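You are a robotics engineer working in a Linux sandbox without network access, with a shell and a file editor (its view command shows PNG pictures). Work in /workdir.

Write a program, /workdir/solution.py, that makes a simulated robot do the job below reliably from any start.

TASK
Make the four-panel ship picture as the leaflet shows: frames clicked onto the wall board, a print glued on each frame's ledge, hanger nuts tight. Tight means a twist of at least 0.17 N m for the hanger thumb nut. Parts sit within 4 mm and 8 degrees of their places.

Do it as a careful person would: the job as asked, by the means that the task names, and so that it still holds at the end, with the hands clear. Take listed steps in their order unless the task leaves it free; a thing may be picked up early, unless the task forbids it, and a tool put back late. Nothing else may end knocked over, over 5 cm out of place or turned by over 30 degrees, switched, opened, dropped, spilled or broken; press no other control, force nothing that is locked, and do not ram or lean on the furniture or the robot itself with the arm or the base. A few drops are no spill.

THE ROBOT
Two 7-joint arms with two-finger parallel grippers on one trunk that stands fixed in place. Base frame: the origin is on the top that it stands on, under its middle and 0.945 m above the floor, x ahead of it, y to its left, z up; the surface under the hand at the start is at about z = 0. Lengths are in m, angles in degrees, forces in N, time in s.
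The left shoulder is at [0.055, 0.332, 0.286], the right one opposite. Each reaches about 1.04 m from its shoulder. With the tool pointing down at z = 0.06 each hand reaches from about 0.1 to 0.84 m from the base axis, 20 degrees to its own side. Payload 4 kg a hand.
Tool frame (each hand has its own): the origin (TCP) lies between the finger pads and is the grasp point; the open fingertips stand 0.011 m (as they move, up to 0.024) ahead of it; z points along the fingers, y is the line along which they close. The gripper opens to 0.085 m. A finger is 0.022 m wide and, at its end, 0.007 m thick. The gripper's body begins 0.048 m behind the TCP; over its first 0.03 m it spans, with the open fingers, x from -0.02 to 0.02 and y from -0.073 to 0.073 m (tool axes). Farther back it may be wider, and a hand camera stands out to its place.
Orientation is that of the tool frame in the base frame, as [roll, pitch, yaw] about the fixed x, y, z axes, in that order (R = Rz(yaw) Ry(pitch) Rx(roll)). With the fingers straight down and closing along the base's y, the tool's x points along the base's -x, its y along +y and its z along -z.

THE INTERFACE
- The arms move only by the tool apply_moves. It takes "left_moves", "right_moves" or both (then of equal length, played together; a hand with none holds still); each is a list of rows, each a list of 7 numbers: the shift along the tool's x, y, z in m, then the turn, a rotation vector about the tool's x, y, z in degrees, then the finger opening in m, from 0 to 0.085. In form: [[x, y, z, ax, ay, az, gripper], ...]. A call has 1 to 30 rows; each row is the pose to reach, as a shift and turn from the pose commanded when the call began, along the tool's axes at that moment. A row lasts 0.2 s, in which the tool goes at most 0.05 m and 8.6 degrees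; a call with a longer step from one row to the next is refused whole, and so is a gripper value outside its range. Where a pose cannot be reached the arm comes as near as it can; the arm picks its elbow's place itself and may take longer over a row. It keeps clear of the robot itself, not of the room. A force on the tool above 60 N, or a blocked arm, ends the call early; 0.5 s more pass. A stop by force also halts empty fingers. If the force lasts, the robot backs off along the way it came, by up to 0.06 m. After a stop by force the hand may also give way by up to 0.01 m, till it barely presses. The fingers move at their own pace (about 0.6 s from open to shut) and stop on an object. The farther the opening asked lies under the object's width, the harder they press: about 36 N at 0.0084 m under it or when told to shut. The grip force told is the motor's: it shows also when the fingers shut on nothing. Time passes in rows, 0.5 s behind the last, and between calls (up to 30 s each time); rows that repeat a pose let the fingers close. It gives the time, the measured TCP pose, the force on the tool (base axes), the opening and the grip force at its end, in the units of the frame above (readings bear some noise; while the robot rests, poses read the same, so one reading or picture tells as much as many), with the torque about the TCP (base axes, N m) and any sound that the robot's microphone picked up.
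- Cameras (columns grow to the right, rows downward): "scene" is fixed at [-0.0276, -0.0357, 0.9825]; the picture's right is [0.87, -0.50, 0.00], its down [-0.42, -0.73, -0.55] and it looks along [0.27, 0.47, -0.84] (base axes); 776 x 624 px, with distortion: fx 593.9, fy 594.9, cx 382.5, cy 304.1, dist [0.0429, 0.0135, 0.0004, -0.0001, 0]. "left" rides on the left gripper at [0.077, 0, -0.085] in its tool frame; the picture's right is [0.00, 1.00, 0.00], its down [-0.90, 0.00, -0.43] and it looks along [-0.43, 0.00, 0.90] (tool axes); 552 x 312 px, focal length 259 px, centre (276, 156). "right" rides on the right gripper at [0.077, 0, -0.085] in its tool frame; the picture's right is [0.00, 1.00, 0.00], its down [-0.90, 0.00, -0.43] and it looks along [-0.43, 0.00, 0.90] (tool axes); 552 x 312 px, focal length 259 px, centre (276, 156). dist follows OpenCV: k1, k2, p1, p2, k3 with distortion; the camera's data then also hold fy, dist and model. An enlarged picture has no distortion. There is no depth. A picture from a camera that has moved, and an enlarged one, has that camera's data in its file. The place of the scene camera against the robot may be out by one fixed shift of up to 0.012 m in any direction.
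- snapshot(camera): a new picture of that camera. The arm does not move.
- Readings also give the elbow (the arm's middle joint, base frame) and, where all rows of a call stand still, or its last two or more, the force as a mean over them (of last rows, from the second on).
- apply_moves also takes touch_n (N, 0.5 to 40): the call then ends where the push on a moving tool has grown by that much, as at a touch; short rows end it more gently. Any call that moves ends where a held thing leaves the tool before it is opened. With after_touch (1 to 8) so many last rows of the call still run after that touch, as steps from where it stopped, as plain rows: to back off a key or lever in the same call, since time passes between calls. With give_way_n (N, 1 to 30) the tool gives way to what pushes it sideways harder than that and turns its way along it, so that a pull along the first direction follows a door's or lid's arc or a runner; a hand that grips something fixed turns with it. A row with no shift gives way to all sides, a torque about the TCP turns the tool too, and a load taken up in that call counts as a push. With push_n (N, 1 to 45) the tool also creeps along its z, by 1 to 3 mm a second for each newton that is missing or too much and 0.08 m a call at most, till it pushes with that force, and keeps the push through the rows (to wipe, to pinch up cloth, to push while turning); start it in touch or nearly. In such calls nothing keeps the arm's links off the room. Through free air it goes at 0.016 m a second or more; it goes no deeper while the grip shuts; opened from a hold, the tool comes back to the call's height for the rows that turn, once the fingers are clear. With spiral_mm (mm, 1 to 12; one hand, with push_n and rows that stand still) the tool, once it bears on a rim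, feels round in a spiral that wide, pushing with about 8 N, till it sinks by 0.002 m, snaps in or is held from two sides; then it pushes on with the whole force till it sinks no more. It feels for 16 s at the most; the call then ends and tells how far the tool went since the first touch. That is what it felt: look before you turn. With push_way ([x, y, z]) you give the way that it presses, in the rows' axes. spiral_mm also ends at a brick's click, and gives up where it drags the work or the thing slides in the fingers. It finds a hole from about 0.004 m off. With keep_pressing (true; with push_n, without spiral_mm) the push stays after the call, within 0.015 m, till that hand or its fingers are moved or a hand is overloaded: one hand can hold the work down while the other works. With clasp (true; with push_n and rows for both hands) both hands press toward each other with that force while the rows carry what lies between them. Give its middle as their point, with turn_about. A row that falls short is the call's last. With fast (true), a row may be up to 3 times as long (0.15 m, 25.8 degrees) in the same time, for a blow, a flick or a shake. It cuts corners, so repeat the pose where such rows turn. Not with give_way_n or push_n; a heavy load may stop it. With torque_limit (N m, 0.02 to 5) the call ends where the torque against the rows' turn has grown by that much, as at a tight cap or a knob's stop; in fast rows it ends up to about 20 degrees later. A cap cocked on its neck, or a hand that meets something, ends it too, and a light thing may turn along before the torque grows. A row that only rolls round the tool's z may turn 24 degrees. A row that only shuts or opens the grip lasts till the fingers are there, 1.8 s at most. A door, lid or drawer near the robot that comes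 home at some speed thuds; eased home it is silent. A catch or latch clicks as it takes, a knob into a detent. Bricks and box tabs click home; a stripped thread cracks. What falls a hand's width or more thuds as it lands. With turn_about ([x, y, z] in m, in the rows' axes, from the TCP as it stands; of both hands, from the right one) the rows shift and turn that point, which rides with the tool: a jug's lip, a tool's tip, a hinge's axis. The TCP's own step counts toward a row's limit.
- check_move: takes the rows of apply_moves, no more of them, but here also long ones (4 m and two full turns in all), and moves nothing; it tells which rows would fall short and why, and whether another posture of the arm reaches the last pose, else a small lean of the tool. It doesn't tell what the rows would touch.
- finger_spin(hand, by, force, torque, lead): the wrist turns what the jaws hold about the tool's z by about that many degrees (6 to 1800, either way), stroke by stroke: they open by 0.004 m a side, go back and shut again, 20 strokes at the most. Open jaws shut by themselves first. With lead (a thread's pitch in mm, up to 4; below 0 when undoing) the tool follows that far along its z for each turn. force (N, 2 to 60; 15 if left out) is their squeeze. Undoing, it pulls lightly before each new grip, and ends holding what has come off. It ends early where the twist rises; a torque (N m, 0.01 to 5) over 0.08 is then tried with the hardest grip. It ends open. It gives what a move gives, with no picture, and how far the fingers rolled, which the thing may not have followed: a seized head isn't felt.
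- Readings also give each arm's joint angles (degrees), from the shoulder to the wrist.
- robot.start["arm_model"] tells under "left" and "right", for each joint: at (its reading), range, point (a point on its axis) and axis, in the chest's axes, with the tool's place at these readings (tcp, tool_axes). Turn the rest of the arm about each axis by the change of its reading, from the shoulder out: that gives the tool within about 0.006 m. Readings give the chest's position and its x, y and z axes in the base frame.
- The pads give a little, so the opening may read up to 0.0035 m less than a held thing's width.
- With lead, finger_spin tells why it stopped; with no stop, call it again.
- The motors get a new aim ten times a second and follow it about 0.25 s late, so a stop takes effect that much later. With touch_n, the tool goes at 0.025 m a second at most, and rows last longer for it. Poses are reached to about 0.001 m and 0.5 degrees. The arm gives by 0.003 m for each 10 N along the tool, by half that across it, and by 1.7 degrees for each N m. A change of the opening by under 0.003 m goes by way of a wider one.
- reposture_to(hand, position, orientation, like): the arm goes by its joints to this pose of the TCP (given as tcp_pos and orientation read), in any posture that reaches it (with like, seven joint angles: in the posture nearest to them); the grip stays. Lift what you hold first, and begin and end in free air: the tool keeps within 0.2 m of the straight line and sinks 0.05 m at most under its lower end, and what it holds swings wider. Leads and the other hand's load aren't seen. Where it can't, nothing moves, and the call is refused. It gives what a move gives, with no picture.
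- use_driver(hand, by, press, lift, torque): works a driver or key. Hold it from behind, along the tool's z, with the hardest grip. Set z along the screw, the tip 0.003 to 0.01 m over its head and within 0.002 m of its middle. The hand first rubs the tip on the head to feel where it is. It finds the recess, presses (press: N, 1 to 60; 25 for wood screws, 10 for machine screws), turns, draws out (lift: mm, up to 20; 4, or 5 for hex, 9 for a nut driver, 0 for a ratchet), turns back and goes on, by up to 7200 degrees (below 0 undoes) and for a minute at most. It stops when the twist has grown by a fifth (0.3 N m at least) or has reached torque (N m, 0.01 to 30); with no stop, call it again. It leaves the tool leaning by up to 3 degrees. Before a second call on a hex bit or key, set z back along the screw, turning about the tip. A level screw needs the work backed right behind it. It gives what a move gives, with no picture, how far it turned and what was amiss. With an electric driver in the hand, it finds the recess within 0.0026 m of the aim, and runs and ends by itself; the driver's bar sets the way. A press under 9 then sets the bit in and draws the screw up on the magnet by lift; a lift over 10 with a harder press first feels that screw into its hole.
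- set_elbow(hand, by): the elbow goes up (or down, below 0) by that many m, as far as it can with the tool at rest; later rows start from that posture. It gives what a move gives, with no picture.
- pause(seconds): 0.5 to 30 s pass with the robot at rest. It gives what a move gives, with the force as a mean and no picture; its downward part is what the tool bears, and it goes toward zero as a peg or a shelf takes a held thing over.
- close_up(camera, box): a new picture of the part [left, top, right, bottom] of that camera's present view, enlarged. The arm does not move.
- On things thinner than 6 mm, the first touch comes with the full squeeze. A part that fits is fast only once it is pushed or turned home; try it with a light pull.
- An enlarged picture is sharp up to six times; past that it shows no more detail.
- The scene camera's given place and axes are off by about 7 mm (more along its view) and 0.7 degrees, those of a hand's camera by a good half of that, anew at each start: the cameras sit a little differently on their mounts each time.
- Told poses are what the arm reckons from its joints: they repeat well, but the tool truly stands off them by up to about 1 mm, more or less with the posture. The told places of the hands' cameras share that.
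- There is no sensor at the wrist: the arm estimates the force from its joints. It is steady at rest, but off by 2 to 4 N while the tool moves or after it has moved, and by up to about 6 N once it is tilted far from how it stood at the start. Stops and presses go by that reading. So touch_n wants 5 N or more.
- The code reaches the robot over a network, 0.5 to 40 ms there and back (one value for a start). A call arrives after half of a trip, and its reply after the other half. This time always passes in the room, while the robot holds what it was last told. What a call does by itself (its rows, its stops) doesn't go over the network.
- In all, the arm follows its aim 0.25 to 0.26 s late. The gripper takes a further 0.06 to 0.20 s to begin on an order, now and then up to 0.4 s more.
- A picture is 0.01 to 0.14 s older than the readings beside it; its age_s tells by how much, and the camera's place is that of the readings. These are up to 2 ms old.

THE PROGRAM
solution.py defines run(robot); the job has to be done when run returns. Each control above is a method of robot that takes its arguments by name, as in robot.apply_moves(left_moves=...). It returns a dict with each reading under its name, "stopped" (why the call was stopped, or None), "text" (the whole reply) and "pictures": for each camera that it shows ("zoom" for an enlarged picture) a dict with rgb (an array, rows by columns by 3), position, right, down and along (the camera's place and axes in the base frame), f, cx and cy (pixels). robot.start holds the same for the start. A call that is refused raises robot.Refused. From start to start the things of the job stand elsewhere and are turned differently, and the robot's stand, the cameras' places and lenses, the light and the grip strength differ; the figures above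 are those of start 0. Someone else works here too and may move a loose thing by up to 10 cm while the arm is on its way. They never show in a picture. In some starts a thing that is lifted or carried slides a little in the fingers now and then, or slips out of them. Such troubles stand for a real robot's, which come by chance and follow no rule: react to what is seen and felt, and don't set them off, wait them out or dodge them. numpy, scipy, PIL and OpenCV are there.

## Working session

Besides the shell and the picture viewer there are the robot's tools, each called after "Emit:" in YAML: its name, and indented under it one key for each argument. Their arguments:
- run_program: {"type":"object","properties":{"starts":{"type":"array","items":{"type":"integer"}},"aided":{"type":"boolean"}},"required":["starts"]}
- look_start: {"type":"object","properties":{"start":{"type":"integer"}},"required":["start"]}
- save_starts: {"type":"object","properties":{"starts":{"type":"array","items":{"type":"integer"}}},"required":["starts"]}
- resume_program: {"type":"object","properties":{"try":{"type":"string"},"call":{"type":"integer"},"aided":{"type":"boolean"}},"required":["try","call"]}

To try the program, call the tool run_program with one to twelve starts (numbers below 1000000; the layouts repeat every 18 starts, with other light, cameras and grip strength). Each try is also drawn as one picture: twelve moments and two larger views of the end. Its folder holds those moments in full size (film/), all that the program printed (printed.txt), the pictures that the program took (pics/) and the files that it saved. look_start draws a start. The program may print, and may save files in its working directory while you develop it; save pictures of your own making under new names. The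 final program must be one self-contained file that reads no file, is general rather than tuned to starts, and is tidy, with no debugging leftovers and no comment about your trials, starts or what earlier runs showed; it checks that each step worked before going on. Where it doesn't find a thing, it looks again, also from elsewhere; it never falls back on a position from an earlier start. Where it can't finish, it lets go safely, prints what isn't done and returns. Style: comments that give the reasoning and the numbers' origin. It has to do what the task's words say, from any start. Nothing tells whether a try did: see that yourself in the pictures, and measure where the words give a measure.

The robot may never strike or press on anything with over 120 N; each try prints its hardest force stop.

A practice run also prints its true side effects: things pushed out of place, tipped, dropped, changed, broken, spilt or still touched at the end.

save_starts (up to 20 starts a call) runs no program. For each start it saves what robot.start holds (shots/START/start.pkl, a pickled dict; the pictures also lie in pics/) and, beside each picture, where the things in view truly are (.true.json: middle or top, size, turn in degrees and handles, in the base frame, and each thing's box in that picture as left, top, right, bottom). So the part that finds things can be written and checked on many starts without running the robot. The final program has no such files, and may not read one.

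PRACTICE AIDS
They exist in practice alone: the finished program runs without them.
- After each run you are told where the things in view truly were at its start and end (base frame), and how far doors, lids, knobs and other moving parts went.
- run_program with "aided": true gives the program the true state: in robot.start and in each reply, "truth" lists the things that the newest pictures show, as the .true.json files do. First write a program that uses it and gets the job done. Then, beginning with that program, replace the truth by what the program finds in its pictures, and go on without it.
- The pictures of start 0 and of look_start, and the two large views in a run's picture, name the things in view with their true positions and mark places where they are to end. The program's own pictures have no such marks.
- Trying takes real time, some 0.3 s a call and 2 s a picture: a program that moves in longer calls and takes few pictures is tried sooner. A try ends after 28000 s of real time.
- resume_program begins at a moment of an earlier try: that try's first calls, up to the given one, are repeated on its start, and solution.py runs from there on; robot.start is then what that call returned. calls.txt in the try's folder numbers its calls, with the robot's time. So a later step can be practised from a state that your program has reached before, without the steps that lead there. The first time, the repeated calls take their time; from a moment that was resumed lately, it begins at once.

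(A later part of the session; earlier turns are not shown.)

```bash
cd /workdir && wc -l src/*.py && cat src/10_head.py src/15_parts.py
```

```text
   91 src/10_head.py
  155 src/15_parts.py
  187 src/20_kin.py
  229 src/30_arm.py
  269 src/40_vision.py
  208 src/50_scout.py
  180 src/60_move.py
  356 src/70_job.py
 1675 total
"""Builds the four-panel ship picture: frames, glue, prints, hangers, nuts.

Lengths are in m, angles in degrees, forces in N. A pose is a 4 x 4 matrix in the base frame.
"""
import itertools
from collections import Counter, namedtuple
from functools import cached_property

import cv2
import numpy as np
from scipy import ndimage
from scipy.optimize import least_squares
from scipy.spatial.transform import Rotation

UP = np.array([0.0, 0.0, 1.0])


class Trouble(Exception):
    """A step did not work out; the caller may try it again."""


# ---------------------------------------------------------------- poses

def turn(axis, degrees):
    """Pose(s) turned about the axis 'x', 'y' or 'z'."""
    angle = np.radians(np.asarray(degrees, float))
    i, j = {"x": (1, 2), "y": (2, 0), "z": (0, 1)}[axis]
    pose = np.tile(np.eye(4), angle.shape + (1, 1))
    pose[..., i, i] = pose[..., j, j] = np.cos(angle)
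    pose[..., j, i] = np.sin(angle)
    pose[..., i, j] = -np.sin(angle)
    return pose


def shift(x=0.0, y=0.0, z=0.0):
    pose = np.eye(4)
    pose[:3, 3] = x, y, z
    return pose


def flat(x, y, z, yaw):
    """Pose of a thing that lies level."""
    return shift(x, y, z) @ turn("z", yaw)


def pose_of(position, rotation):
    pose = shift(*position)
    pose[:3, :3] = rotation
    return pose


def inverse(pose):
    return np.linalg.inv(pose)


def carry(pose, points):
    """Points given in the pose's own frame, in the frame that the pose is given in."""
    return np.asarray(points, float) @ pose[:3, :3].T + pose[:3, 3]


def yaw_of(pose):
    return np.degrees(np.arctan2(pose[1, 0], pose[0, 0]))


def tilt_of(pose):
    return np.degrees(np.arccos(min(pose[2, 2], 1.0)))


def level(pose):
    return flat(*pose[:3, 3], yaw_of(pose))


def wrap(degrees, period=360.0):
    return (degrees + period / 2) % period - period / 2


def rotvec_of(pose):
    return Rotation.from_matrix(pose[:3, :3]).as_rotvec(degrees=True)


def norm(vectors):
    return np.linalg.norm(vectors, axis=-1)


def gap(a, b):
    """Level distance between two poses."""
    return norm(a[:2, 3] - b[:2, 3])


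# Tool pointing straight down, closing along y, its camera on the -x side.
DOWN = turn("y", 180)


# ---------------------------------------------------------------- the parts

def rectangle(width, length, x=0.0, y=0.0):
    return np.array([[-1, -1], [1, -1], [1, 1], [-1, 1]]) * [width / 2, length / 2] + [x, y]


def circle(diameter, x=0.0, y=0.0, corners=20):
    angle = np.linspace(0, 2 * np.pi, corners, endpoint=False)
    return np.c_[np.cos(angle), np.sin(angle)] * diameter / 2 + [x, y]


def ramp(value, low, high):
    return np.clip((value - low) / (high - low), 0, 1)


class Kind:
    """A sort of thing: its box, its edges and its colour.

    loops are (corners, top, foot), heights over the underside; the first is the outline, the others
    are of another colour. A hole's corners run clockwise. foot is None where only the top edge
    shows. colour rates pixels by (red - green) and (green - blue), both as parts of the brightness,
    and by the brightness; the bench is (0, 0, 1). The thing looks the same every period degrees.
    """

    def __init__(self, name, size, period=180, colour=None, loops=(), rests_at=0.0, faintest=0.3):
        self.name, self.size, self.period, self.colour = name, np.array(size), period, colour
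        self.loops = loops or [(rectangle(*size[:2]), size[2], 0.0)]
        self.rests_at = rests_at  # height of its underside as it is laid out
        self.faintest = faintest  # how clear, from 0 to 1, an edge has to be to count
        self.radius = norm(self.size[:2]) / 2
        samples = []  # points on the edges; the edge's direction; the way to the side face's other edge
        for corners, top, foot in self.loops:
            for a, b in zip(corners, np.roll(corners, -1, 0)):
                along = np.r_[b - a, 0] / norm(b - a)
                count = int(norm(b - a) / np.clip(self.radius / 20, 0.0015, 0.005)) + 1
                for part in (np.arange(count) + 1) / (count + 1):
                    for z, other in [(top, top)] if foot is None else [(top, foot), (foot, top)]:
                        samples.append([[*(a + part * (b - a)), z - size[2] / 2], along, UP * (other - z)])
        self.points, self.tangents, self.sides = np.swapaxes(samples, 0, 1)

    def edges(self, eye, focal):
        """Points, directions and worth of the edges seen from eye. The two of a thin side face run together."""
        sight = eye - self.points
        facing = (np.cross(self.tangents, UP) * sight).sum(1) / norm(sight)
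        side = facing * norm(self.sides) * focal / norm(sight)  # its width in pixels
        seen = (side > 0.6) | (self.sides[:, 2] <= 0)
        return self.points[seen], self.tangents[seen], np.where((side > 0.6) & (side < 2.5), 0.25, 1)[seen]


class Round(Kind):
    """A thing of pieces round its z axis, each given by the (radius, height) of its corners."""

    def __init__(self, name, size, colour, loops, pieces):
        super().__init__(name, size, 1, colour, loops)
        angle = np.radians(np.arange(0, 360, 10))
        outward = np.c_[np.cos(angle), np.sin(angle), 0 * angle]
        self.skins = []  # grids of points and their normals
        for piece in pieces:
            piece, rings = np.array(piece) - [0, size[2] / 2], []
            slopes = np.r_[-np.pi / 2, -np.arctan2(*np.diff(piece, axis=0).T), np.pi / 2]
            for i, corner in enumerate(piece):
                rings += [(*corner, slope) for slope in np.linspace(slopes[i], slopes[i + 1], 4)]
                if i + 1 < len(piece):
                    count = int(norm(piece[i + 1] - corner) / 0.002)
                    rings += [(*p, slopes[i + 1]) for p in np.linspace(corner, piece[i + 1], count + 2)[1:-1]]
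            radius, z, slope = np.array(rings).T[:, :, None, None]
            self.skins.append((radius * outward + z * UP, np.cos(slope) * outward + np.sin(slope) * UP))

    def edges(self, eye, focal):
        """Its outline is where the skin turns away from the eye."""
        points, tangents = [], []
        for skin, normals in self.skins:
            facing = (normals * (eye - skin)).sum(-1)
            turns = (facing * np.roll(facing, 1, 1) < 0) | (facing * np.vstack([facing[:1], facing[:-1]]) < 0)
            points.append(skin[turns])
            tangents.append(np.cross(normals[turns], eye - skin[turns]))
        points, tangents = np.vstack(points), np.vstack(tangents)
        sight = points + np.arange(0.005, 0.1, 0.005)[:, None, None] * (eye - points) / norm(eye - points)[:, None]
        inside = (norm(sight[..., :2]) < self.size[0] / 2 - 0.002) & (np.abs(sight[..., 2] + 0.023) < 0.037)
        seen = ~inside.any(0)  # the body hides what lies behind it
        return points[seen], tangents[seen] / norm(tangents[seen])[:, None], np.ones(seen.sum())


def wooden(red, yellow, bright):
    return ramp(red + yellow, 0.1, 0.26)


def brassy(red, yellow, bright):
    return ramp(yellow, 0.22, 0.45)


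def printed(red, yellow, bright):
    """The prints are blue all over, but for the red ship."""
    return np.maximum(ramp(-yellow, 0.03, 0.13), ramp(red - yellow, 0.1, 0.3))


# All sizes are measured on the parts. The board's x runs along its row of frames, its y to the edge
# with the studs; each frame clicks over two clips.
SLOTS = (np.arange(4) - 1.5) * 0.089
SLOT_Y = -0.018
CLIPS = list(itertools.product(SLOTS, (SLOT_Y - 0.0505, SLOT_Y + 0.0505)))
STUDS = (-0.12, 0.12)
STUD_Y = 0.0905
BOARD = Kind("board", (0.37, 0.2, 0.014), 360, wooden,
             [(rectangle(0.37, 0.2), 0.014, 0.0)] + [(rectangle(0.0443, 0.0183, *at), 0.0197, 0.014) for at in CLIPS],
             faintest=0.6)  # its grain has faint edges everywhere
FRAME = Kind("frame", (0.073, 0.148, 0.022), 180, lambda red, yellow, bright: ramp(-red - yellow, 0.06, 0.24),
             [(rectangle(0.073, 0.148), 0.022, 0.0), (rectangle(0.045, 0.12)[::-1], 0.017, 0.0),
              (rectangle(0.061, 0.136)[::-1], 0.022, 0.017)])
PRINT = Kind("print", (0.058, 0.133, 0.005), 180, printed, rests_at=0.018)
HANGER = Kind("hanger", (0.022, 0.052, 0.004), 360, brassy, [(rectangle(0.022, 0.052), 0.0037, 0.0004)] + [
    (circle(d, 0, y)[::-1], 0.0037, 0.0004) for d, y in ((0.009, 0.017), (0.0075, -0.004), (0.0056, -0.018))])
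NUT = Kind("nut", (0.025, 0.025, 0.014), 30, brassy,
           [(circle(0.0252, corners=12), 0.014, 0.0), (circle(0.0065)[::-1], 0.014, None)])
BOTTLE = Round("glue bottle", (0.038, 0.038, 0.125), lambda red, yellow, bright: ramp(-yellow, 0.15, 0.33),
               [(circle(0.019), 0.095, None), (circle(0.038), 0.075, 0.0)],  # found by its violet cap
               [[(0.0165, 0), (0.019, 0.003), (0.019, 0.072), (0.0165, 0.079), (0.011, 0.085)],
                [(0.0099, 0.0857), (0.0099, 0.0955), (0.0041, 0.1), (0.0015, 0.126)]])
HANGER_REST = Kind("hanger rest", (0.024, 0.15, 0.01), 180, wooden)
PRINT_REST = Kind("print rest", (0.082, 0.157, 0.008))  # the share of its base under one print
LEAFLET = Kind("leaflet", (0.3, 0.42, 0.002))
LEAFLET_FOOT = Kind("leaflet", (0.03, 0.42, 0.006), 180,  # the white strip along its lower edge
                    lambda red, yellow, bright: ramp(-red - yellow, 0.02, 0.09) * ramp(bright, 0.6, 0.9))
LEAN = turn("y", -62) @ shift(0.15)  # from the middle of the leaflet's foot to that of its sheet


class Thing:
    """Something on the bench; its pose is that of the middle of its box."""

    def __init__(self, kind, pose, name=None):
        self.kind, self.pose, self.size, self.name = kind, pose, kind.size, name or kind.name
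        self.doubtful = kind in (HANGER, PRINT)  # needs a close look; from afar their ends look alike
        self.motifs = Counter()  # of a print: how many views showed which
        self.marks = []  # of a print: points of its picture, and their looks, from each close view

    def identify(self, view):
        """Names a print after what most views of it have shown, and turns its pose to have y to the sky."""
        if self.kind is PRINT and not self.marks:
            motif, self.pose = view.motif(self.pose)
            self.motifs[motif] += 1
            self.name = self.motifs.most_common(1)[0][0]

    def learn(self, view):
        if self.kind is PRINT and len(self.marks) < 3:
            self.marks.append(view.marks(self.pose))

    @property
    def foot(self):
        return self.pose[2, 3] - self.size[2] / 2

    @property
    def top(self):
        return self.pose[2, 3] + self.size[2] / 2
```

```bash
cd /workdir && cat src/20_kin.py src/30_arm.py
```

```text
# ---------------------------------------------------------------- kinematics and room

def tip_ahead(opening):
    """How far the fingertips stand ahead of the TCP: they swing on 57 mm links."""
    return np.sqrt(0.0571 ** 2 - (opening / 2 - 0.0049) ** 2) - 0.0327


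class Chain:
    """One arm's joints. Stretched upright, their axes alternate between z and y."""

    ELBOWS = np.array([0.0, -20, 20, -45, 45, -70, 70])  # third-joint angles to choose from

    def __init__(self, start, side):
        model = start["arm_model"][side]
        points = np.vstack([model["point"], model["tcp"]]) + start["chest position"]
        axes = np.array(model["axis"], float)
        for i in range(7):
            back = Rotation.from_rotvec(-model["at"][i] * axes[i] / norm(axes[i]), degrees=True)
            points[i + 1:] = points[i] + back.apply(points[i + 1:] - points[i])
            axes[i:] = back.apply(axes[i:])
        self.signs = np.sign(axes.sum(axis=1))
        self.limits = np.array(model["range"], float)
        self.foot = points[0]
        self.links = np.diff(points, axis=0)

    def forward(self, joints):
        """Places of the joints (n, 7, 3) and poses of the tool (n, 4, 4)."""
        joints = np.atleast_2d(joints)
        pose, places = shift(*self.foot)[None].repeat(len(joints), 0), []
        for i in range(7):
            places.append(pose[:, :3, 3])
            pose = pose @ turn("zy"[i % 2], self.signs[i] * joints[:, i]) @ shift(*self.links[i])
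        return np.stack(places, 1), pose @ turn("z", 180)

    def solve(self, poses, elbow, flip):
        """Joint angles for tool poses, given the third joint and the wrist's sense (+1 or -1).

        Closed form: the distance of the wrist fixes joint 4, its direction joints 1 and 2, and
        what is left of the turn joints 5 to 7. All three arguments broadcast; NaN is no reach.
        """
        upper, fore = self.links[1:3, 2].sum(), self.links[3:5, 2].sum()
        a, b = self.links[0:2, 1].sum(), self.links[2:4, 1].sum()  # sideways steps in the arm
        wrist = poses[..., :3, 3] - poses[..., :3, 2] * self.links[5:, 2].sum()
        x, y, z = np.moveaxis(wrist - self.foot - UP * self.links[0, 2], -1, 0)
        t3 = np.radians(elbow * self.signs[2])
        rest = x * x + y * y + z * z - a * a - b * b - upper ** 2 - fore ** 2 - 2 * a * b * np.cos(t3)
        u, v = 2 * upper * fore, 2 * a * fore * np.sin(t3)
        with np.errstate(invalid="ignore"):
            t4 = np.arctan2(v, u) + np.arccos(rest / np.hypot(u, v))
            vx = fore * np.sin(t4) * np.cos(t3) - b * np.sin(t3)
            vy = fore * np.sin(t4) * np.sin(t3) + b * np.cos(t3) + a
            out = np.sqrt(x * x + y * y - vy * vy)
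        t2 = np.arctan2(out, z) - np.arctan2(vx, upper + fore * np.cos(t4))
        t1 = np.arctan2(y, x) - np.arctan2(vy, out)
        first = np.degrees(np.broadcast_arrays(t1, t2, t3, t4))
        arm = turn("z", first[0]) @ turn("y", first[1]) @ turn("z", first[2]) @ turn("y", first[3])
        w = np.swapaxes(arm[..., :3, :3], -1, -2) @ (poses @ turn("z", 180))[..., :3, :3]
        last = np.degrees(np.broadcast_arrays(
            np.arctan2(flip * w[..., 1, 2], flip * w[..., 0, 2]),
            flip * np.arccos(np.clip(w[..., 2, 2], -1, 1)),
            np.arctan2(flip * w[..., 2, 1], -flip * w[..., 2, 0])))
        return wrap(np.stack(np.broadcast_arrays(*first, *last), -1) * self.signs)

    def slack(self, joints):
        """Degrees to the nearest stop; a nearly stretched elbow or wrist counts as one."""
        room = np.minimum(joints - self.limits[:, 0], self.limits[:, 1] - joints).min(-1)
        stretched = np.minimum(joints[..., 3] - 15, np.abs(joints[..., 5]) - 8)
        return np.nan_to_num(np.minimum(room, stretched), nan=-1.0)


# The arm is covered with balls, rows of (x, y, z, radius). Six each lie along upper arm and
# forearm; those of wrist, gripper body and cameras are in the tool frame.
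LINK_RADII = [0.052, 0.046, 0.046, 0.048, 0.055, 0.068, 0.055, 0.044, 0.042, 0.042, 0.05, 0.056]
HAND_BALLS = np.array([
    [0, 0, -0.26, 0.044], [0, 0, -0.21, 0.042], [0, 0, -0.16, 0.042], [0, 0, -0.12, 0.043],
    [0, 0, -0.085, 0.039], [0.052, 0.026, -0.155, 0.026], [0.052, -0.026, -0.155, 0.026],
    [0.05, 0, -0.11, 0.02], [0.083, 0, -0.096, 0.024]])
BODY_BALLS = len(LINK_RADII) + len(HAND_BALLS)  # all further ones are fingers or what they hold
NO_LOAD = np.empty((0, 4))


def hand_balls(opening, load=NO_LOAD):
    half, tip = opening / 2, tip_ahead(opening)
    finger = [[0, 0.03 + 0.55 * half, -0.055, 0.022], [0, half + 0.012, tip - 0.048, 0.017],
              [0, half + 0.004, tip - 0.024, 0.011]]
    finger += [[x, half + 0.0035, tip - 0.004, 0.004] for x in (-0.007, 0, 0.007)]
    return np.vstack([HAND_BALLS, finger, np.multiply(finger, [1, -1, 1, 1]), load])


def fingertips(tools, *openings):
    """Corners of the fingers' ends, for one tool pose or several."""
    corners = [[x, side * (opening / 2 + y), tip_ahead(opening), 1] for opening in openings
               for x in (-0.011, 0.011) for y in (0, 0.007) for side in (1, -1)]
    return (corners @ np.swapaxes(tools, -1, -2))[..., :3]


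def box_balls(pose, size):
    """Balls that roughly fill a box."""
    radius = max(min(size) / 2, 0.008)
    rows = [np.linspace(-1, 1, int(s / 0.04) + 2) * (s - radius) / 2 if s > 2.1 * radius else [0] for s in size]
    return np.array([[*carry(pose, point), radius] for point in itertools.product(*rows)])


def to_segment(points, a, b):
    a, b = np.asarray(a, float), np.asarray(b, float)
    along = np.clip(((points - a) * (b - a)).sum(-1) / ((b - a) ** 2).sum(-1), 0, 1)
    return norm(points - a - along[..., None] * (b - a))


def to_box(points, pose, size):
    beyond = np.abs(carry(inverse(pose), points)) - np.divide(size, 2)
    return norm(np.maximum(beyond, 0)) + np.minimum(beyond.max(-1), 0)


class Room:
    """What the arms have to keep clear of."""

    CLUTTER = 0.04  # no flat thing on the bench stands higher: a frame on the board is 0.036

    def __init__(self):
        self.leaflet = None  # middle of its foot, x pointing to the wall behind it
        self.things = []
        self.arms = []

    def over(self, thing):
        """The things that reach higher than this one, and so may hide a part of it."""
        return [t for t in self.things if t is not thing and t.top > thing.top]

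    def under(self, thing, pose):
        """The thing, and all that lies lower than it does at that pose."""
        return [t for t in self.things if t is thing or t.top < pose[2, 3] - thing.size[2] / 2 + 0.002]

    def distance(self, points, skip):
        """From points to the wall, the leaflets, the robot's mast and the standing bottle."""
        # Until the leaflet is seen, it may stand anywhere along a wall that is close by.
        foot = shift(0.39) if self.leaflet is None else self.leaflet
        x, y, z = np.moveaxis(carry(inverse(foot), points), -1, 0)
        # The sheet, 0.42 wide, leans back at 62 degrees up to 0.265; its stand reaches 0.193 back
        # to the wall. The leaflet of the next job begins 0.8 to the right.
        beside = -1.0 if self.leaflet is None else np.minimum(np.abs(y) - 0.212, y + 0.8)
        found = np.maximum(np.maximum(0.475 * z - 0.88 * x, z - 0.268), beside)
        found = np.minimum(found, foot[0, 3] + 0.195 - points[..., 0])
        if self.leaflet is not None:
            found = np.minimum(found, 1.0 - y)  # the side wall
        for a, b, radius in (([0.06, 0, 0.09], [-0.08, 0, 0.07], 0.05),
                             ([0, 0, 0.1], [-0.25, 0, 0.95], 0.04),
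                             ([-0.15, -0.05, 0.95], [-0.15, 0.05, 0.95], 0.13)):
            found = np.minimum(found, to_segment(points, a, b) - radius)
        for thing in self.things:
            if thing.size[2] > self.CLUTTER and thing not in skip:
                found = np.minimum(found, to_box(points, thing.pose, thing.size))
        return found

    def clearance(self, arm, joints, balls, working=False, skip=()):
        """Least free distance for each posture.

        On the way the whole arm has to stay over the clutter. When working, fingers and load may go
        down between the things; those in skip are the ones that they are meant to touch.
        """
        places, tool = arm.chain.forward(joints)
        along = np.linspace(0, 1, 7)[1:, None]
        links = [places[:, None, i] + along * (places[:, None, i + 2] - places[:, None, i])
                 for i in (1, 3)]
        hand = balls[:, :3] @ np.swapaxes(tool[:, :3, :3], 1, 2) + tool[:, None, :3, 3]
        points = np.concatenate(links + [hand], 1)
        radii = np.r_[LINK_RADII, balls[:, 3]]
        found = self.distance(points, skip)
        for other in self.arms:
            if other is arm:
                column = to_segment(hand, arm.chain.foot * [1, 1, 0], places[0, 1]) - 0.055
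                upper = to_segment(hand, places[:, None, 1], places[:, None, 3]) - 0.055
                found[:, len(LINK_RADII):] = np.minimum(found[:, len(LINK_RADII):],
                                                        np.minimum(column, upper))
            else:  # an arm in skip is going to be parked by then
                for a, b, radius in other.capsules(other.home if other in skip else other.joints):
                    found = np.minimum(found, to_segment(points, a, b) - radius)
        if not working:
            return (np.minimum(found, points[..., 2] - self.CLUTTER) - radii).min(1)
        found[:, :BODY_BALLS] = np.minimum(found, points[..., 2] - 0.015)[:, :BODY_BALLS]
        for thing in self.things:
            if thing not in skip:
                # Next to low things, whose places are well known, 8 mm less room will do.
                near = to_box(hand, thing.pose, thing.size) + 0.008
                found[:, len(LINK_RADII):] = np.minimum(found[:, len(LINK_RADII):], near)
        return (found - radii).min(1)


# ---------------------------------------------------------------- moving an arm

OPEN = 0.085
BACK = shift(z=-0.08)  # the tool comes to a thing, and leaves it, along its own axis
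LIFT = shift(z=0.06)  # what it holds goes straight up and down
WORK_MARGIN = 0.009  # free distance asked of a working pose
WAY_MARGIN = 0.025  # and of the way there
CAMERA = shift(0.077, 0, -0.0844) @ turn("y", -25.5) @ turn("z", 90)  # in the tool frame
JOINT_WEIGHTS = np.array([1, 1, 1, 1, 0.6, 0.8, 0.4])  # what a degree of each joint costs


class Arm:
    def __init__(self, robot, side, room):
        self.robot, self.side, self.room = robot, side, room
        self.chain = Chain(robot.start, side)
        outward = np.sign(self.chain.foot[1])
        self.home = np.array([70 * outward, -5, 0, 100, 0, 85, 70 * outward]) * self.chain.signs
        self.mount = np.eye(4)  # where the camera truly sits, from where it is told to
        self.tint = None  # the bench's colour in that camera
        self.held = None  # the thing between the fingers; its pose is then given in the tool frame
        self.hold = None  # the Grip that it is held in
        self.bias = np.zeros(3)  # from the TCP as it is read to where the camera's told place has it
        self.read(robot.start)
        self.aim = self.pose  # the pose last commanded: rows count from it
        self.order = OPEN  # the opening last commanded
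        room.arms.append(self)

    def read(self, reply):
        rotation = Rotation.from_euler("xyz", reply[self.side + "_orientation"], degrees=True)
        self.pose = pose_of(reply[self.side + "_tcp_pos"] + self.bias, rotation.as_matrix())
        self.joints = np.array(reply[self.side + "_joint angles"], float)
        self.opening = reply[self.side + "_gripper_width"]
        self.squeeze = reply[self.side + "_grip_force"]
        self.twist = reply[self.side + "_ft_torque"][2]  # about the vertical
        self.text = reply["text"]
        return reply

    @property
    def other(self):
        return next(arm for arm in self.room.arms if arm is not self)

    @property
    def load(self):
        return NO_LOAD if self.held is None else box_balls(self.held.pose, self.held.size)

    @property
    def cost_of_parking(self):
        return 0.03 * np.abs(self.joints - self.home) @ JOINT_WEIGHTS

    def capsules(self, joints):
        places, tool = (a[0] for a in self.chain.forward(joints))
        return ((places[0] * [1, 1, 0], places[1], 0.055), (places[1], places[3], 0.07),
                (places[3], places[5], 0.07), (places[5], tool[:3, 3], 0.11))

    def postures(self, poses, opening=OPEN, load=NO_LOAD, skip=()):
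        """Rates m sequences of k tool poses (m, k, 4, 4) that are to be gone through in line.

        Gives each one's cost (inf if it cannot be done) and the best joints for its first pose.
        """
        poses = np.asarray(poses)
        elbows, flips = np.repeat(Chain.ELBOWS, 2), np.tile([1.0, -1.0], len(Chain.ELBOWS))
        joints = self.chain.solve(poses[:, None], elbows[:, None], flips[:, None])
        slack = self.chain.slack(joints).min(-1)
        good = slack > 4
        good &= (np.abs(np.diff(np.nan_to_num(joints), axis=2)) < 70).all((2, 3))
        free = np.zeros(good.shape)
        if good.any():
            free[good] = self.room.clearance(self, joints[good].reshape(-1, 7), hand_balls(opening, load),
                                             True, skip).reshape(good.sum(), -1).min(1)
        way = np.abs(np.nan_to_num(joints[:, :, 0]) - self.joints) @ JOINT_WEIGHTS
        cost = (0.03 * way + 0.08 * np.abs(elbows) + 0.6 * np.maximum(15 - slack, 0)
                + 500 * np.maximum(WAY_MARGIN - free, 0))
        cost[~good | (free < WORK_MARGIN)] = np.inf
        best, each = cost.argmin(1), np.arange(len(poses))
        return cost[each, best], joints[each, best, 0]

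    def route(self, goal):
        """Postures between which straight moves of the joints lead to the goal in free air."""
        balls = hand_balls(self.opening, self.load)
        start = self.joints
        ends = np.minimum(self.room.clearance(self, [start, goal], balls) - 0.003, WAY_MARGIN)

        def free(froms, tos):
            # Near either end the way may be as tight as that end is.
            part = np.linspace(0, 1, 26)[:, None]
            joints = (froms[:, None] + part * (tos - froms)[:, None]).reshape(-1, 7)
            eased = [e + 0.001 * np.maximum(np.abs(joints - q).max(1) - 8, 0)
                     for e, q in zip(ends, (start, goal))]
            need = np.minimum(np.minimum(*eased), WAY_MARGIN)
            return (self.room.clearance(self, joints, balls) >= need).reshape(len(froms), -1).all(1)

        def length(a, b):
            return norm((a - b) * JOINT_WEIGHTS)

        if free(start[None], goal[None])[0]:
            return [goal]
        random = np.random.default_rng(0)
        for spread in (12, 25, 45, 70):
            vias = start + random.random((150, 1)) * (goal - start) + random.normal(0, spread, (150, 7))
            vias = np.clip(vias, self.chain.limits[:, 0] + 8, self.chain.limits[:, 1] - 8)
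            vias = vias[(self.room.clearance(self, vias, balls) > WAY_MARGIN) & (vias[:, 3] > 20)]
            if not len(vias):
                continue
            out = free(np.tile(start, (len(vias), 1)), vias)
            home = free(vias, np.tile(goal, (len(vias), 1)))
            if (out & home).any():
                return [min(vias[out & home], key=lambda v: length(start, v) + length(v, goal)), goal]
            pairs = sorted(itertools.product(vias[out], vias[home]),
                           key=lambda p: length(start, p[0]) + length(*p) + length(p[1], goal))[:200]
            if pairs:
                joined = free(*np.swapaxes(pairs, 0, 1))
                if joined.any():
                    return [*pairs[joined.argmax()], goal]
        raise Trouble("no free way for the %s arm" % self.side)

    def hop(self, goal):
        """One straight move of the joints, halved while it is more than reposture_to takes."""
        part = np.linspace(0, 1, 13)[:, None]
        tool = self.chain.forward(self.joints + part * (goal - self.joints))[1]
        path = tool[:, :3, 3]
        bulge = norm(path - path[0] - part * (path[-1] - path[0])).max()
        sag = min(path[0, 2], path[-1, 2]) - path[:, 2].min()
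        size = np.abs((goal - self.joints) * JOINT_WEIGHTS).max()
        if bulge < 0.12 and sag < 0.03 and size < 75:
            try:
                angles = Rotation.from_matrix(tool[-1, :3, :3]).as_euler("xyz", degrees=True)
                reply = self.read(self.robot.reposture_to(
                    hand=self.side, position=(path[-1] - self.bias).tolist(),
                    orientation=angles.tolist(), like=goal.tolist()))
            except self.robot.Refused as refusal:
                if size < 15:
                    raise Trouble("a move of the %s arm was refused: %s" % (self.side, refusal))
            else:
                self.aim = self.pose if reply["stopped"] else tool[-1]
                if reply["stopped"]:
                    raise Trouble("the %s arm was stopped: %s" % (self.side, reply["stopped"]))
                return
        self.hop((self.joints + goal) / 2)
        self.hop(goal)

    def travel(self, goal):
        if np.abs(goal - self.joints).max() > 0.3:
            for joints in self.route(goal):
                self.hop(joints)

    def rows(self, rows, **options):
        """Plays rows; gives why they were stopped, if they were."""
        reply = self.read(self.robot.apply_moves(**{self.side + "_moves": rows}, **options))
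        self.order = rows[-1][6]
        if reply["stopped"] or "push_n" in options or "out of reach" in self.text:
            self.aim = self.pose
        else:
            last = Rotation.from_rotvec(rows[-1][3:6], degrees=True).as_matrix()
            self.aim = self.aim @ pose_of(rows[-1][:3], last)
        return reply["stopped"]

    def line(self, pose=None, opening=None, step=0.03, rest=0, **options):
        """Takes the tool straight to a pose. With options a stop is told, otherwise it is trouble."""
        pose = self.aim if pose is None else pose
        opening = self.order if opening is None else opening
        while True:
            move = inverse(self.aim) @ pose
            whole = np.r_[move[:3, 3], rotvec_of(move)]
            count = int(max(norm(whole[:3]) / step, norm(whole[3:]) / 8) + 1)
            rows = [[*(whole * min((i + 1) / count, 1)).tolist(), float(opening)]
                    for i in range(count + rest)]
            stopped = self.rows(rows[:30], **options)
            if stopped and not options:
                raise Trouble("the %s arm was stopped: %s" % (self.side, stopped))
            if stopped or len(rows) <= 30 or "out of reach" in self.text:
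                return stopped

    def through(self, poses, **options):
        """Plays up to 30 poses, a row each."""
        moves = inverse(self.aim) @ poses
        return self.rows([[*move[:3, 3].tolist(), *rotvec_of(move).tolist(), self.order] for move in moves], **options)

    def creep(self, pose, force=6):
        """Goes slowly toward a pose; gives by how much it fell short, because it touched something."""
        stopped = self.line(pose, step=0.004, touch_n=force)
        if stopped and "as was asked" not in stopped:
            raise Trouble("the %s arm was stopped: %s" % (self.side, stopped))
        return norm((self.pose - pose)[:3, 3]) if stopped else 0.0

    def true_up(self, pose):
        """Friction leaves the tool up to 1 mm and half a degree off its aim; aims past the pose by that."""
        for _ in range(2):
            miss = inverse(self.pose) @ pose
            if gap(self.pose, pose) > 0.0005 or norm(rotvec_of(miss)) > 0.4:
                self.line(self.aim @ miss)

    def grip(self, opening):
        self.line(opening=opening)

    def holds(self, grip):
        """Whether the fingers have stopped on something as wide as the grip expects. The pads give 3.5 mm."""
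        return max(grip.shut + 0.001, grip.width - 0.004) < self.opening < grip.width + 0.003

    def rise(self, height):
        self.line(shift(z=height) @ self.aim)

    def back_off(self):
        self.line(self.aim @ BACK)

    def park(self):
        """Folds the arm up on its own side, where it hides nothing and hinders nobody."""
        if np.abs(self.joints - self.home).max() > 10:
            self.travel(self.home)

    def picture(self, kind=None, pose=None):
        """A view through the hand camera; enlarged, if a thing is given, to that and 10 mm round it."""
        whole = self.robot.start["pictures"][self.side]
        size = frame = np.array(whole["rgb"].shape[1::-1])
        if kind is not None:
            corners = np.array(list(itertools.product((-1, 1), repeat=3))) * (kind.size / 2 + [0.01, 0.01, 0])
            seen = carry(inverse(self.pose @ CAMERA @ self.mount) @ pose, corners)
            pixels = np.clip(frame / 2 + whole["f"] * seen[:, :2] / np.maximum(seen[:, 2:], 0.01), 0, frame)
            size = np.clip((np.ptp(pixels, axis=0) / frame).max(), 1 / 6, 1) * frame
        if size[0] > 0.9 * frame[0]:
            view = View(self.robot.snapshot(camera=self.side)["pictures"][self.side], self)
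        else:
            corner = np.clip((pixels.min(0) + pixels.max(0) - size) / 2, 0, frame - size)
            box = np.rint([*corner, *(corner + size)]).astype(int).tolist()
            view = View(self.robot.close_up(camera=self.side, box=box)["pictures"]["zoom"], self)
        self.bias += 0.25 * (view.tool - self.pose)[:3, 3]
        self.pose = view.tool
        return view
```

```bash
cd /workdir && cat src/40_vision.py
```

```text
# ---------------------------------------------------------------- reading pictures

def nudge(step):
    """Pose of a shift and a rotation vector, six numbers."""
    return pose_of(step[:3], cv2.Rodrigues(np.radians(step[3:]))[0])


# How far a fit may be expected to change a pose: shifts along and turns about the thing's own axes.
SLIDING = np.array([0.01, 0.01, 0, 0, 0, 10])
RESTING = np.array([0.01, 0.01, 0.001, 2, 2, 10])  # the camera's own error is allowed for
LOOSE = np.array([0.01, 0.01, 0.01, 10, 10, 10])


def finger_boxes(tool, opening):
    """Boxes (pose, size) round the pads and their links, with 3 mm to spare."""
    half, tip = opening / 2, tip_ahead(opening)
    return [(tool @ shift(0, side * y, z), size) for side in (1, -1) for y, z, size in (
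        (half + 0.005, tip - 0.025, (0.028, 0.015, 0.056)), (half + 0.022, tip - 0.065, (0.04, 0.055, 0.06)))]


class Match:
    """Points on a thing's edges, and the lines in one picture that they were found on."""

    def __init__(self, view, points, weights, pixels, across, scale):
        self.view, self.points, self.weights, self.pixels, self.across = view, points, weights, pixels, across
        self.scale = scale  # pixels a metre

    def misses(self, pose, mount=None):
        return ((self.view.pixels(carry(pose, self.points), mount) - self.pixels) * self.across).sum(1)

    def errors(self, pose, mount=None):
        """Weighted misses. The arm's own error shifts a whole picture by some 0.3 mm: that is let off."""
        errors = self.misses(pose, mount) * self.weights
        slopes = self.across * self.weights[:, None] * 0.0003 * self.scale
        slip = np.linalg.solve(slopes.T @ slopes + np.eye(2), slopes.T @ errors)
        return np.r_[errors - slopes @ slip, slip]


def adjust(matches, pose, freedom):
    """The pose near the given one that fits the matches best."""
    def errors(step):
        moved = pose @ nudge(step * freedom)
        return np.concatenate([step] + [m.errors(moved) for m in matches])

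    return pose @ nudge(least_squares(errors, np.zeros(6), method="lm").x * freedom)


class View:
    """A picture of a hand camera."""

    def __init__(self, picture, arm):
        self.rgb = picture["rgb"].astype(np.float32)
        axes = Rotation.from_matrix(np.column_stack([picture[k] for k in ("right", "down", "along")]))
        self.told = pose_of(picture["position"], axes.as_matrix())
        self.focal, self.centre = picture["f"], np.array([picture["cx"], picture["cy"]]) - 0.5
        self.arm, self.tool = arm, self.told @ inverse(CAMERA)
        self.fingers = finger_boxes(self.tool, arm.opening)
        self.load = [] if arm.held is None else [(self.tool @ arm.held.pose, arm.held.size + 0.006)]

    @property
    def eye(self):
        return (self.told @ self.arm.mount)[:3, 3]

    def pixels(self, points, mount=None):
        seen = carry(inverse(self.told @ (self.arm.mount if mount is None else mount)), points)
        return self.centre + self.focal * seen[..., :2] / np.maximum(seen[..., 2:], 1e-3)

    def sample(self, image, pixels):
        pixels = pixels.astype(np.float32)
        return cv2.remap(image, pixels[..., 0], pixels[..., 1], cv2.INTER_LINEAR, borderMode=cv2.BORDER_REPLICATE)

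    def shows(self, points, things=()):
        """Whether points are in the picture, and hidden neither by the hand nor by the things."""
        pixels = self.pixels(points)
        shown = ((pixels > 2) & (pixels < np.array(self.rgb.shape[1::-1]) - 3)).all(-1)
        for pose, size in self.fingers + self.load + [(t.pose, t.size - 0.001) for t in things]:
            eye = carry(inverse(pose), self.eye)
            way = carry(inverse(pose), points) - eye + 1e-9
            a, b = ((side * np.array(size) / 2 - eye) / way for side in (-1, 1))
            shown &= np.maximum(np.minimum(a, b).max(-1), 0) > np.minimum(np.maximum(a, b).min(-1), 1)
        return shown

    def colours(self, points):
        """Red - green, green - blue and brightness at points, all against the bench's colour."""
        rgb = (self.sample(self.rgb, self.pixels(points)) + 4) / self.arm.tint
        bright = rgb.mean(-1)
        return (rgb[..., 0] - rgb[..., 1]) / bright, (rgb[..., 1] - rgb[..., 2]) / bright, bright

    def plan(self, z, step, things=()):
        """A level grid of points over the bench, and which of them show something else than the things."""
        x, y = np.meshgrid(np.arange(-0.08, 0.66, step), self.eye[1] + np.arange(-0.4, 0.4, step))
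        points = np.dstack([x, y, np.full(x.shape, z)])
        return points, self.shows(self.eye + (points - self.eye) * self.eye[2] / (self.eye[2] - z), things)

    def bench_colour(self):
        """The commonest hue at the bench's height is the bench's own."""
        points, shown = self.plan(0, 0.008)
        rgb = self.sample(self.rgb, self.pixels(points))[shown] + 4
        hue = np.diff(np.log(rgb))
        count = (norm(hue[:, None] - hue[None, ::11]) < 0.03).sum(0)
        return np.median(rgb[norm(hue - hue[::11][count.argmax()]) < 0.04], 0)

    def candidates(self, kind, things):
        """(contrast, pose) wherever a patch of the kind's shape and colour stands out, best first."""
        step = np.clip(kind.radius / 20, 0.0016, 0.005)
        points, shown = self.plan(kind.rests_at + kind.loops[0][1], step, things)
        rating = kind.colour(*self.colours(points))
        rating = np.where(shown, rating, np.median(rating[shown])).astype(np.float32)
        half = int((kind.radius + 0.012) / step) + 1
        rating = cv2.copyMakeBorder(rating, *[half] * 4, cv2.BORDER_CONSTANT, value=float(np.median(rating)))
        yaws = np.arange(0, kind.period, np.clip(np.degrees(1.2 * step / kind.radius), 1.5, 15))
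        contrast = []
        for yaw in yaws:
            patch, around = np.zeros((2, 2 * half + 1, 2 * half + 1), np.uint8)
            for i, (corners, _, _) in sorted(enumerate(kind.loops), key=lambda l: -np.ptp(l[1][0])):
                outline = np.int32((corners @ turn("z", yaw)[:2, :2].T / step + half) * 16)
                cv2.fillPoly(patch, [outline], int(i == 0), shift=4)
            around = cv2.dilate(patch, np.ones((3, 3)), iterations=int(0.008 / step) + 1) - patch
            contrast.append(cv2.matchTemplate(rating, np.float32(patch / patch.sum() - around / around.sum()), cv2.TM_CCORR))
        best = np.max(contrast, 0)
        peaks = np.argwhere((best == ndimage.maximum_filter(best, int(kind.size[:2].min() / step))) & (best > 0.3))
        return sorted(((best[i, j], flat(*points[i, j, :2], kind.rests_at + kind.size[2] / 2,
                                         yaws[np.argmax([c[i, j] for c in contrast])]))
                       for i, j in peaks), key=lambda c: -c[0])

    def overlap(self, pose, things):
        """How well, from 0 to 1, the wood that shows agrees with a board at that pose."""
        x, y = np.meshgrid(np.arange(-0.23, 0.23, 0.003), np.arange(-0.13, 0.13, 0.003))
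        points = carry(pose, np.dstack([x, y, np.full(x.shape, BOARD.size[2] / 2)]))
        beyond = np.maximum(np.abs(x) - BOARD.size[0] / 2, np.abs(y) - BOARD.size[1] / 2)
        clips = [to_box(points, pose @ shift(x, y, 0.01), (0.05, 0.024, 0.01)) < 0 for x, y in CLIPS]
        shown = ndimage.binary_erosion(self.shows(points, things) & (np.abs(beyond) > 0.0015)) & ~np.any(clips, 0)
        expected, seen = beyond[shown] < 0, wooden(*self.colours(points))[shown] > 0.5
        return (expected & seen).sum() / max((expected | seen).sum(), 1)

    def edges(self, kind, pose, things):
        """Points, directions and worth of the thing's edges that show, in its own frame."""
        edges = kind.edges(carry(inverse(pose), self.eye), self.focal)
        shown = self.shows(carry(pose, edges[0]), things)
        return [each[shown] for each in edges]

    def profiles(self, kind, pose, reach, things):
        """Samples across the thing's visible edges, as far as reach to each side.

        Gives the edge points as a Match, the offsets in pixels and the contrast at each of them.
        """
        points, tangents, worth = self.edges(kind, pose, things)
        if len(points) < 12:
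            raise Trouble("the %s is not in sight" % kind.name)
        pixels = self.pixels(carry(pose, points))
        along = self.pixels(carry(pose, points + 1e-4 * tangents)) - pixels
        across = along[:, ::-1] * [1, -1] / norm(along)[:, None]
        scale = self.focal / np.median(norm(carry(pose, points) - self.eye))
        step = max(reach * scale / 15, 0.25)
        offsets, blur = np.arange(-15, 16) * step, max(step, 0.8)
        colours = self.sample(cv2.GaussianBlur(self.rgb, (0, 0), blur),
                              pixels[:, None] + offsets[:, None] * across[:, None])
        colours = ndimage.gaussian_filter1d(colours, 0.5 / step, axis=1, mode="nearest") if step < 1 else colours
        contrast = norm(np.gradient(colours, axis=1)) * blur / step / (colours.mean((1, 2))[:, None] + 40)
        return Match(self, points, worth, pixels, across, scale), offsets, contrast

    def match(self, kind, pose, reach, freedom=LOOSE, things=(), plane=None):
        """Finds a thing's edges within reach of where the pose has them.

        The search runs along the first two rows of plane, in the thing's frame, and about the third.
        Gives the match, the pose that fits it, and the share of the edges that were found there.
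        """
        freedom = freedom * [1, 1, 1, 1, 1, kind is not BOTTLE]  # its turn does not show
        # First all shifts and turns are tried, which does not get caught on single wrong edges.
        sight, deep = carry(inverse(pose), self.eye), plane is None and freedom[2] > RESTING[2]
        plane = np.eye(3) if plane is None else plane
        unit = np.c_[np.vstack([plane[:2], 0 * UP, 3 * sight / norm(sight)]),
                     np.outer([0, 0, np.degrees(1 / kind.radius), 0], plane[2])] * (freedom > 0)
        grid = np.array(list(itertools.product(range(-9, 10), range(-9, 10), range(-5, 6),
                                               range(-3, 4) if deep else [0])), np.float32)
        while True:
            match, offsets, contrast = self.profiles(kind, pose, 1.5 * reach, things)
            steps, few = unit * reach / 9, np.arange(0, len(contrast), len(contrast) // 150 + 1)
            slopes = np.float32([match.misses(pose @ nudge(s))[few] for s in steps] / (offsets[1] - offsets[0]))
            index = np.clip(np.rint(grid @ slopes).astype(np.int32) + 15, 0, 30)
            score = np.tanh(contrast / 0.08)[few, index] @ np.sqrt(match.weights[few])
            pose = pose @ nudge(grid[(score * (1 - 0.002 * norm(grid))).argmax()] @ steps)
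            reach /= 3
            if reach < max(0.001, 1.5 / match.scale):
                break
        # Then each point goes to the clearest edge close by, and outliers count less and less.
        for reach in (0.002, 0.001, 0.001, 0.0005):
            match, offsets, contrast = self.profiles(kind, pose, reach, things)
            left, middle, right = contrast[:, :-2], contrast[:, 1:-1], contrast[:, 2:]
            clear = np.tanh(middle / 0.05) * (middle > left) * (middle >= right)
            near = 1 / (1 + (4 * offsets[1:-1] / offsets[-1]) ** 2)
            at = np.arange(len(clear)), (clear * near).argmax(1)
            bend = np.minimum(left - 2 * middle + right, -1e-9)[at]
            found = offsets[1:-1][at[1]] + (offsets[1] - offsets[0]) * np.clip((left - right)[at] / bend / 2, -1, 1)
            match.pixels = match.pixels + found[:, None] * match.across
            # Neighbouring points err together: a picture counts as 30 of them, each good to half a pixel.
            worth = match.weights
            match.weights = worth * clear[at] * near[at[1]] * 2 * np.sqrt(30 / max(worth.sum(), 60))
            pose = adjust([match], pose, freedom)
        good = (np.abs(match.misses(pose)) < offsets[-1] / 3) & (clear[at] > kind.faintest)
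        return match, pose, np.average(good, weights=worth)

    @cached_property
    def features(self):
        """Pixels that can be told again in other pictures, and their looks."""
        grey = cv2.cvtColor(np.uint8(255 * (self.rgb / 255) ** 0.6), cv2.COLOR_RGB2GRAY)  # the prints are dark
        keys, looks = cv2.SIFT_create(contrastThreshold=0.015, enable_precise_upscale=True).detectAndCompute(grey, None)
        return np.array([key.pt for key in keys]), looks

    def marks(self, pose):
        """The features on the print that lies there, as points in its own frame, and their looks."""
        pixels, looks = self.features
        camera = inverse(pose) @ self.told @ self.arm.mount
        rays = np.c_[pixels - self.centre, np.full(len(pixels), self.focal)] @ camera[:3, :3].T
        points = camera[:3, 3] + rays * (PRINT.size[2] / 2 - camera[2, 3]) / rays[:, 2:]
        on_it = (np.abs(points[:, :2]) < PRINT.size[:2] / 2 - 0.003).all(1) & self.shows(carry(pose, points))
        return points[on_it], looks[on_it]

    def trace(self, marks):
        """Finds a print by the marks of its picture, however it lies. Gives the match and the pose, or None."""
        pixels, looks = self.features
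        pairs = [(points[best.queryIdx], pixels[best.trainIdx]) for points, known in marks if len(points)
                 for best, second in cv2.BFMatcher().knnMatch(known, looks, 2) if best.distance < 0.8 * second.distance]
        if len(pairs) < 10:
            return None
        points, pixels = (np.array(each) for each in zip(*pairs))
        agree = cv2.findHomography(points[:, :2], pixels, cv2.RANSAC, 2.5, maxIters=10000)[1].ravel() > 0
        points, pixels = points[agree], pixels[agree]
        if len(np.unique(np.rint(pixels / 4), axis=0)) < 8:
            return None
        _, axis, place = cv2.solvePnP(points, (pixels - self.centre) / self.focal, np.eye(3), None, flags=cv2.SOLVEPNP_SQPNP)
        pose = self.told @ self.arm.mount @ pose_of(place.ravel(), cv2.Rodrigues(axis)[0])
        # A point is as good as two edges that cross; like these, all of them count as 30.
        match = Match(self, points.repeat(2, 0), np.full(2 * len(points), np.sqrt(30 / max(len(points), 30))),
                      pixels.repeat(2, 0), np.tile(np.eye(2), (len(points), 1)), self.focal / norm(place.ravel()))
        return (match, pose) if np.abs(match.misses(pose)).mean() < 1.5 else None

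    def locate(self, thing, pose, reach, freedom=LOOSE, things=(), plane=None):
        """Like match, with a list of matches; a print whose picture is known is found by that."""
        traced = self.trace(thing.marks) if thing.marks else None
        if traced is None:
            match, pose, share = self.match(thing.kind, pose, reach, freedom, things, plane)
            return [match], pose, 0.0 if thing.marks else share
        matches = [traced[0], self.match(thing.kind, traced[1], 0.001, LOOSE / 10, things)[0]]
        return matches, adjust(matches, traced[1], LOOSE), 1.0

    def motif(self, pose):
        """Which print lies there, and its pose with y to the sky, which is smoother and darker than the sea."""
        x, y = np.meshgrid(np.linspace(-0.025, 0.025, 13), np.linspace(-0.06, 0.06, 30))
        red, yellow, bright = self.colours(carry(pose, np.dstack([x, y, np.full(x.shape, 0.0025)])))
        red, blue = red * bright, -yellow * bright  # glare adds white, which leaves these as they are
        surf = np.abs(np.diff(bright, 2, axis=0)) * bright[1:-1]
        if surf[:10].mean() < surf[-10:].mean():
            pose, blue = pose @ turn("z", 180), blue[::-1]
        # The ship covers 34 % of the stern print and 12 % of the bow print. The middle of the wave print
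        # is as blue as its sky, that of the rock print a third as blue.
        sky = np.median(blue[19:])
        ship, grey = (red > 0.3 * sky).mean(), np.median(blue[10:17]) < 0.7 * sky
        return ("stern" if ship > 0.22 else "bow" if ship > 0.05 else "rock" if grey else "wave") + " print", pose

    def dabs(self, pose):
        """How many white dabs show on the long ledges of the frame that lies there."""
        x, y = np.meshgrid((-0.0265, 0.0265), np.arange(-0.066, 0.066, 0.001))
        points = carry(pose, np.dstack([x, y, np.full(x.shape, 0.008)]))
        bright = self.colours(points)[2]
        white = (bright - ndimage.grey_opening(bright, (16, 1)) > 0.25) & self.shows(points)
        return ndimage.label(ndimage.binary_opening(white, np.ones((4, 1))), [[0, 1, 0]] * 3)[1]
```

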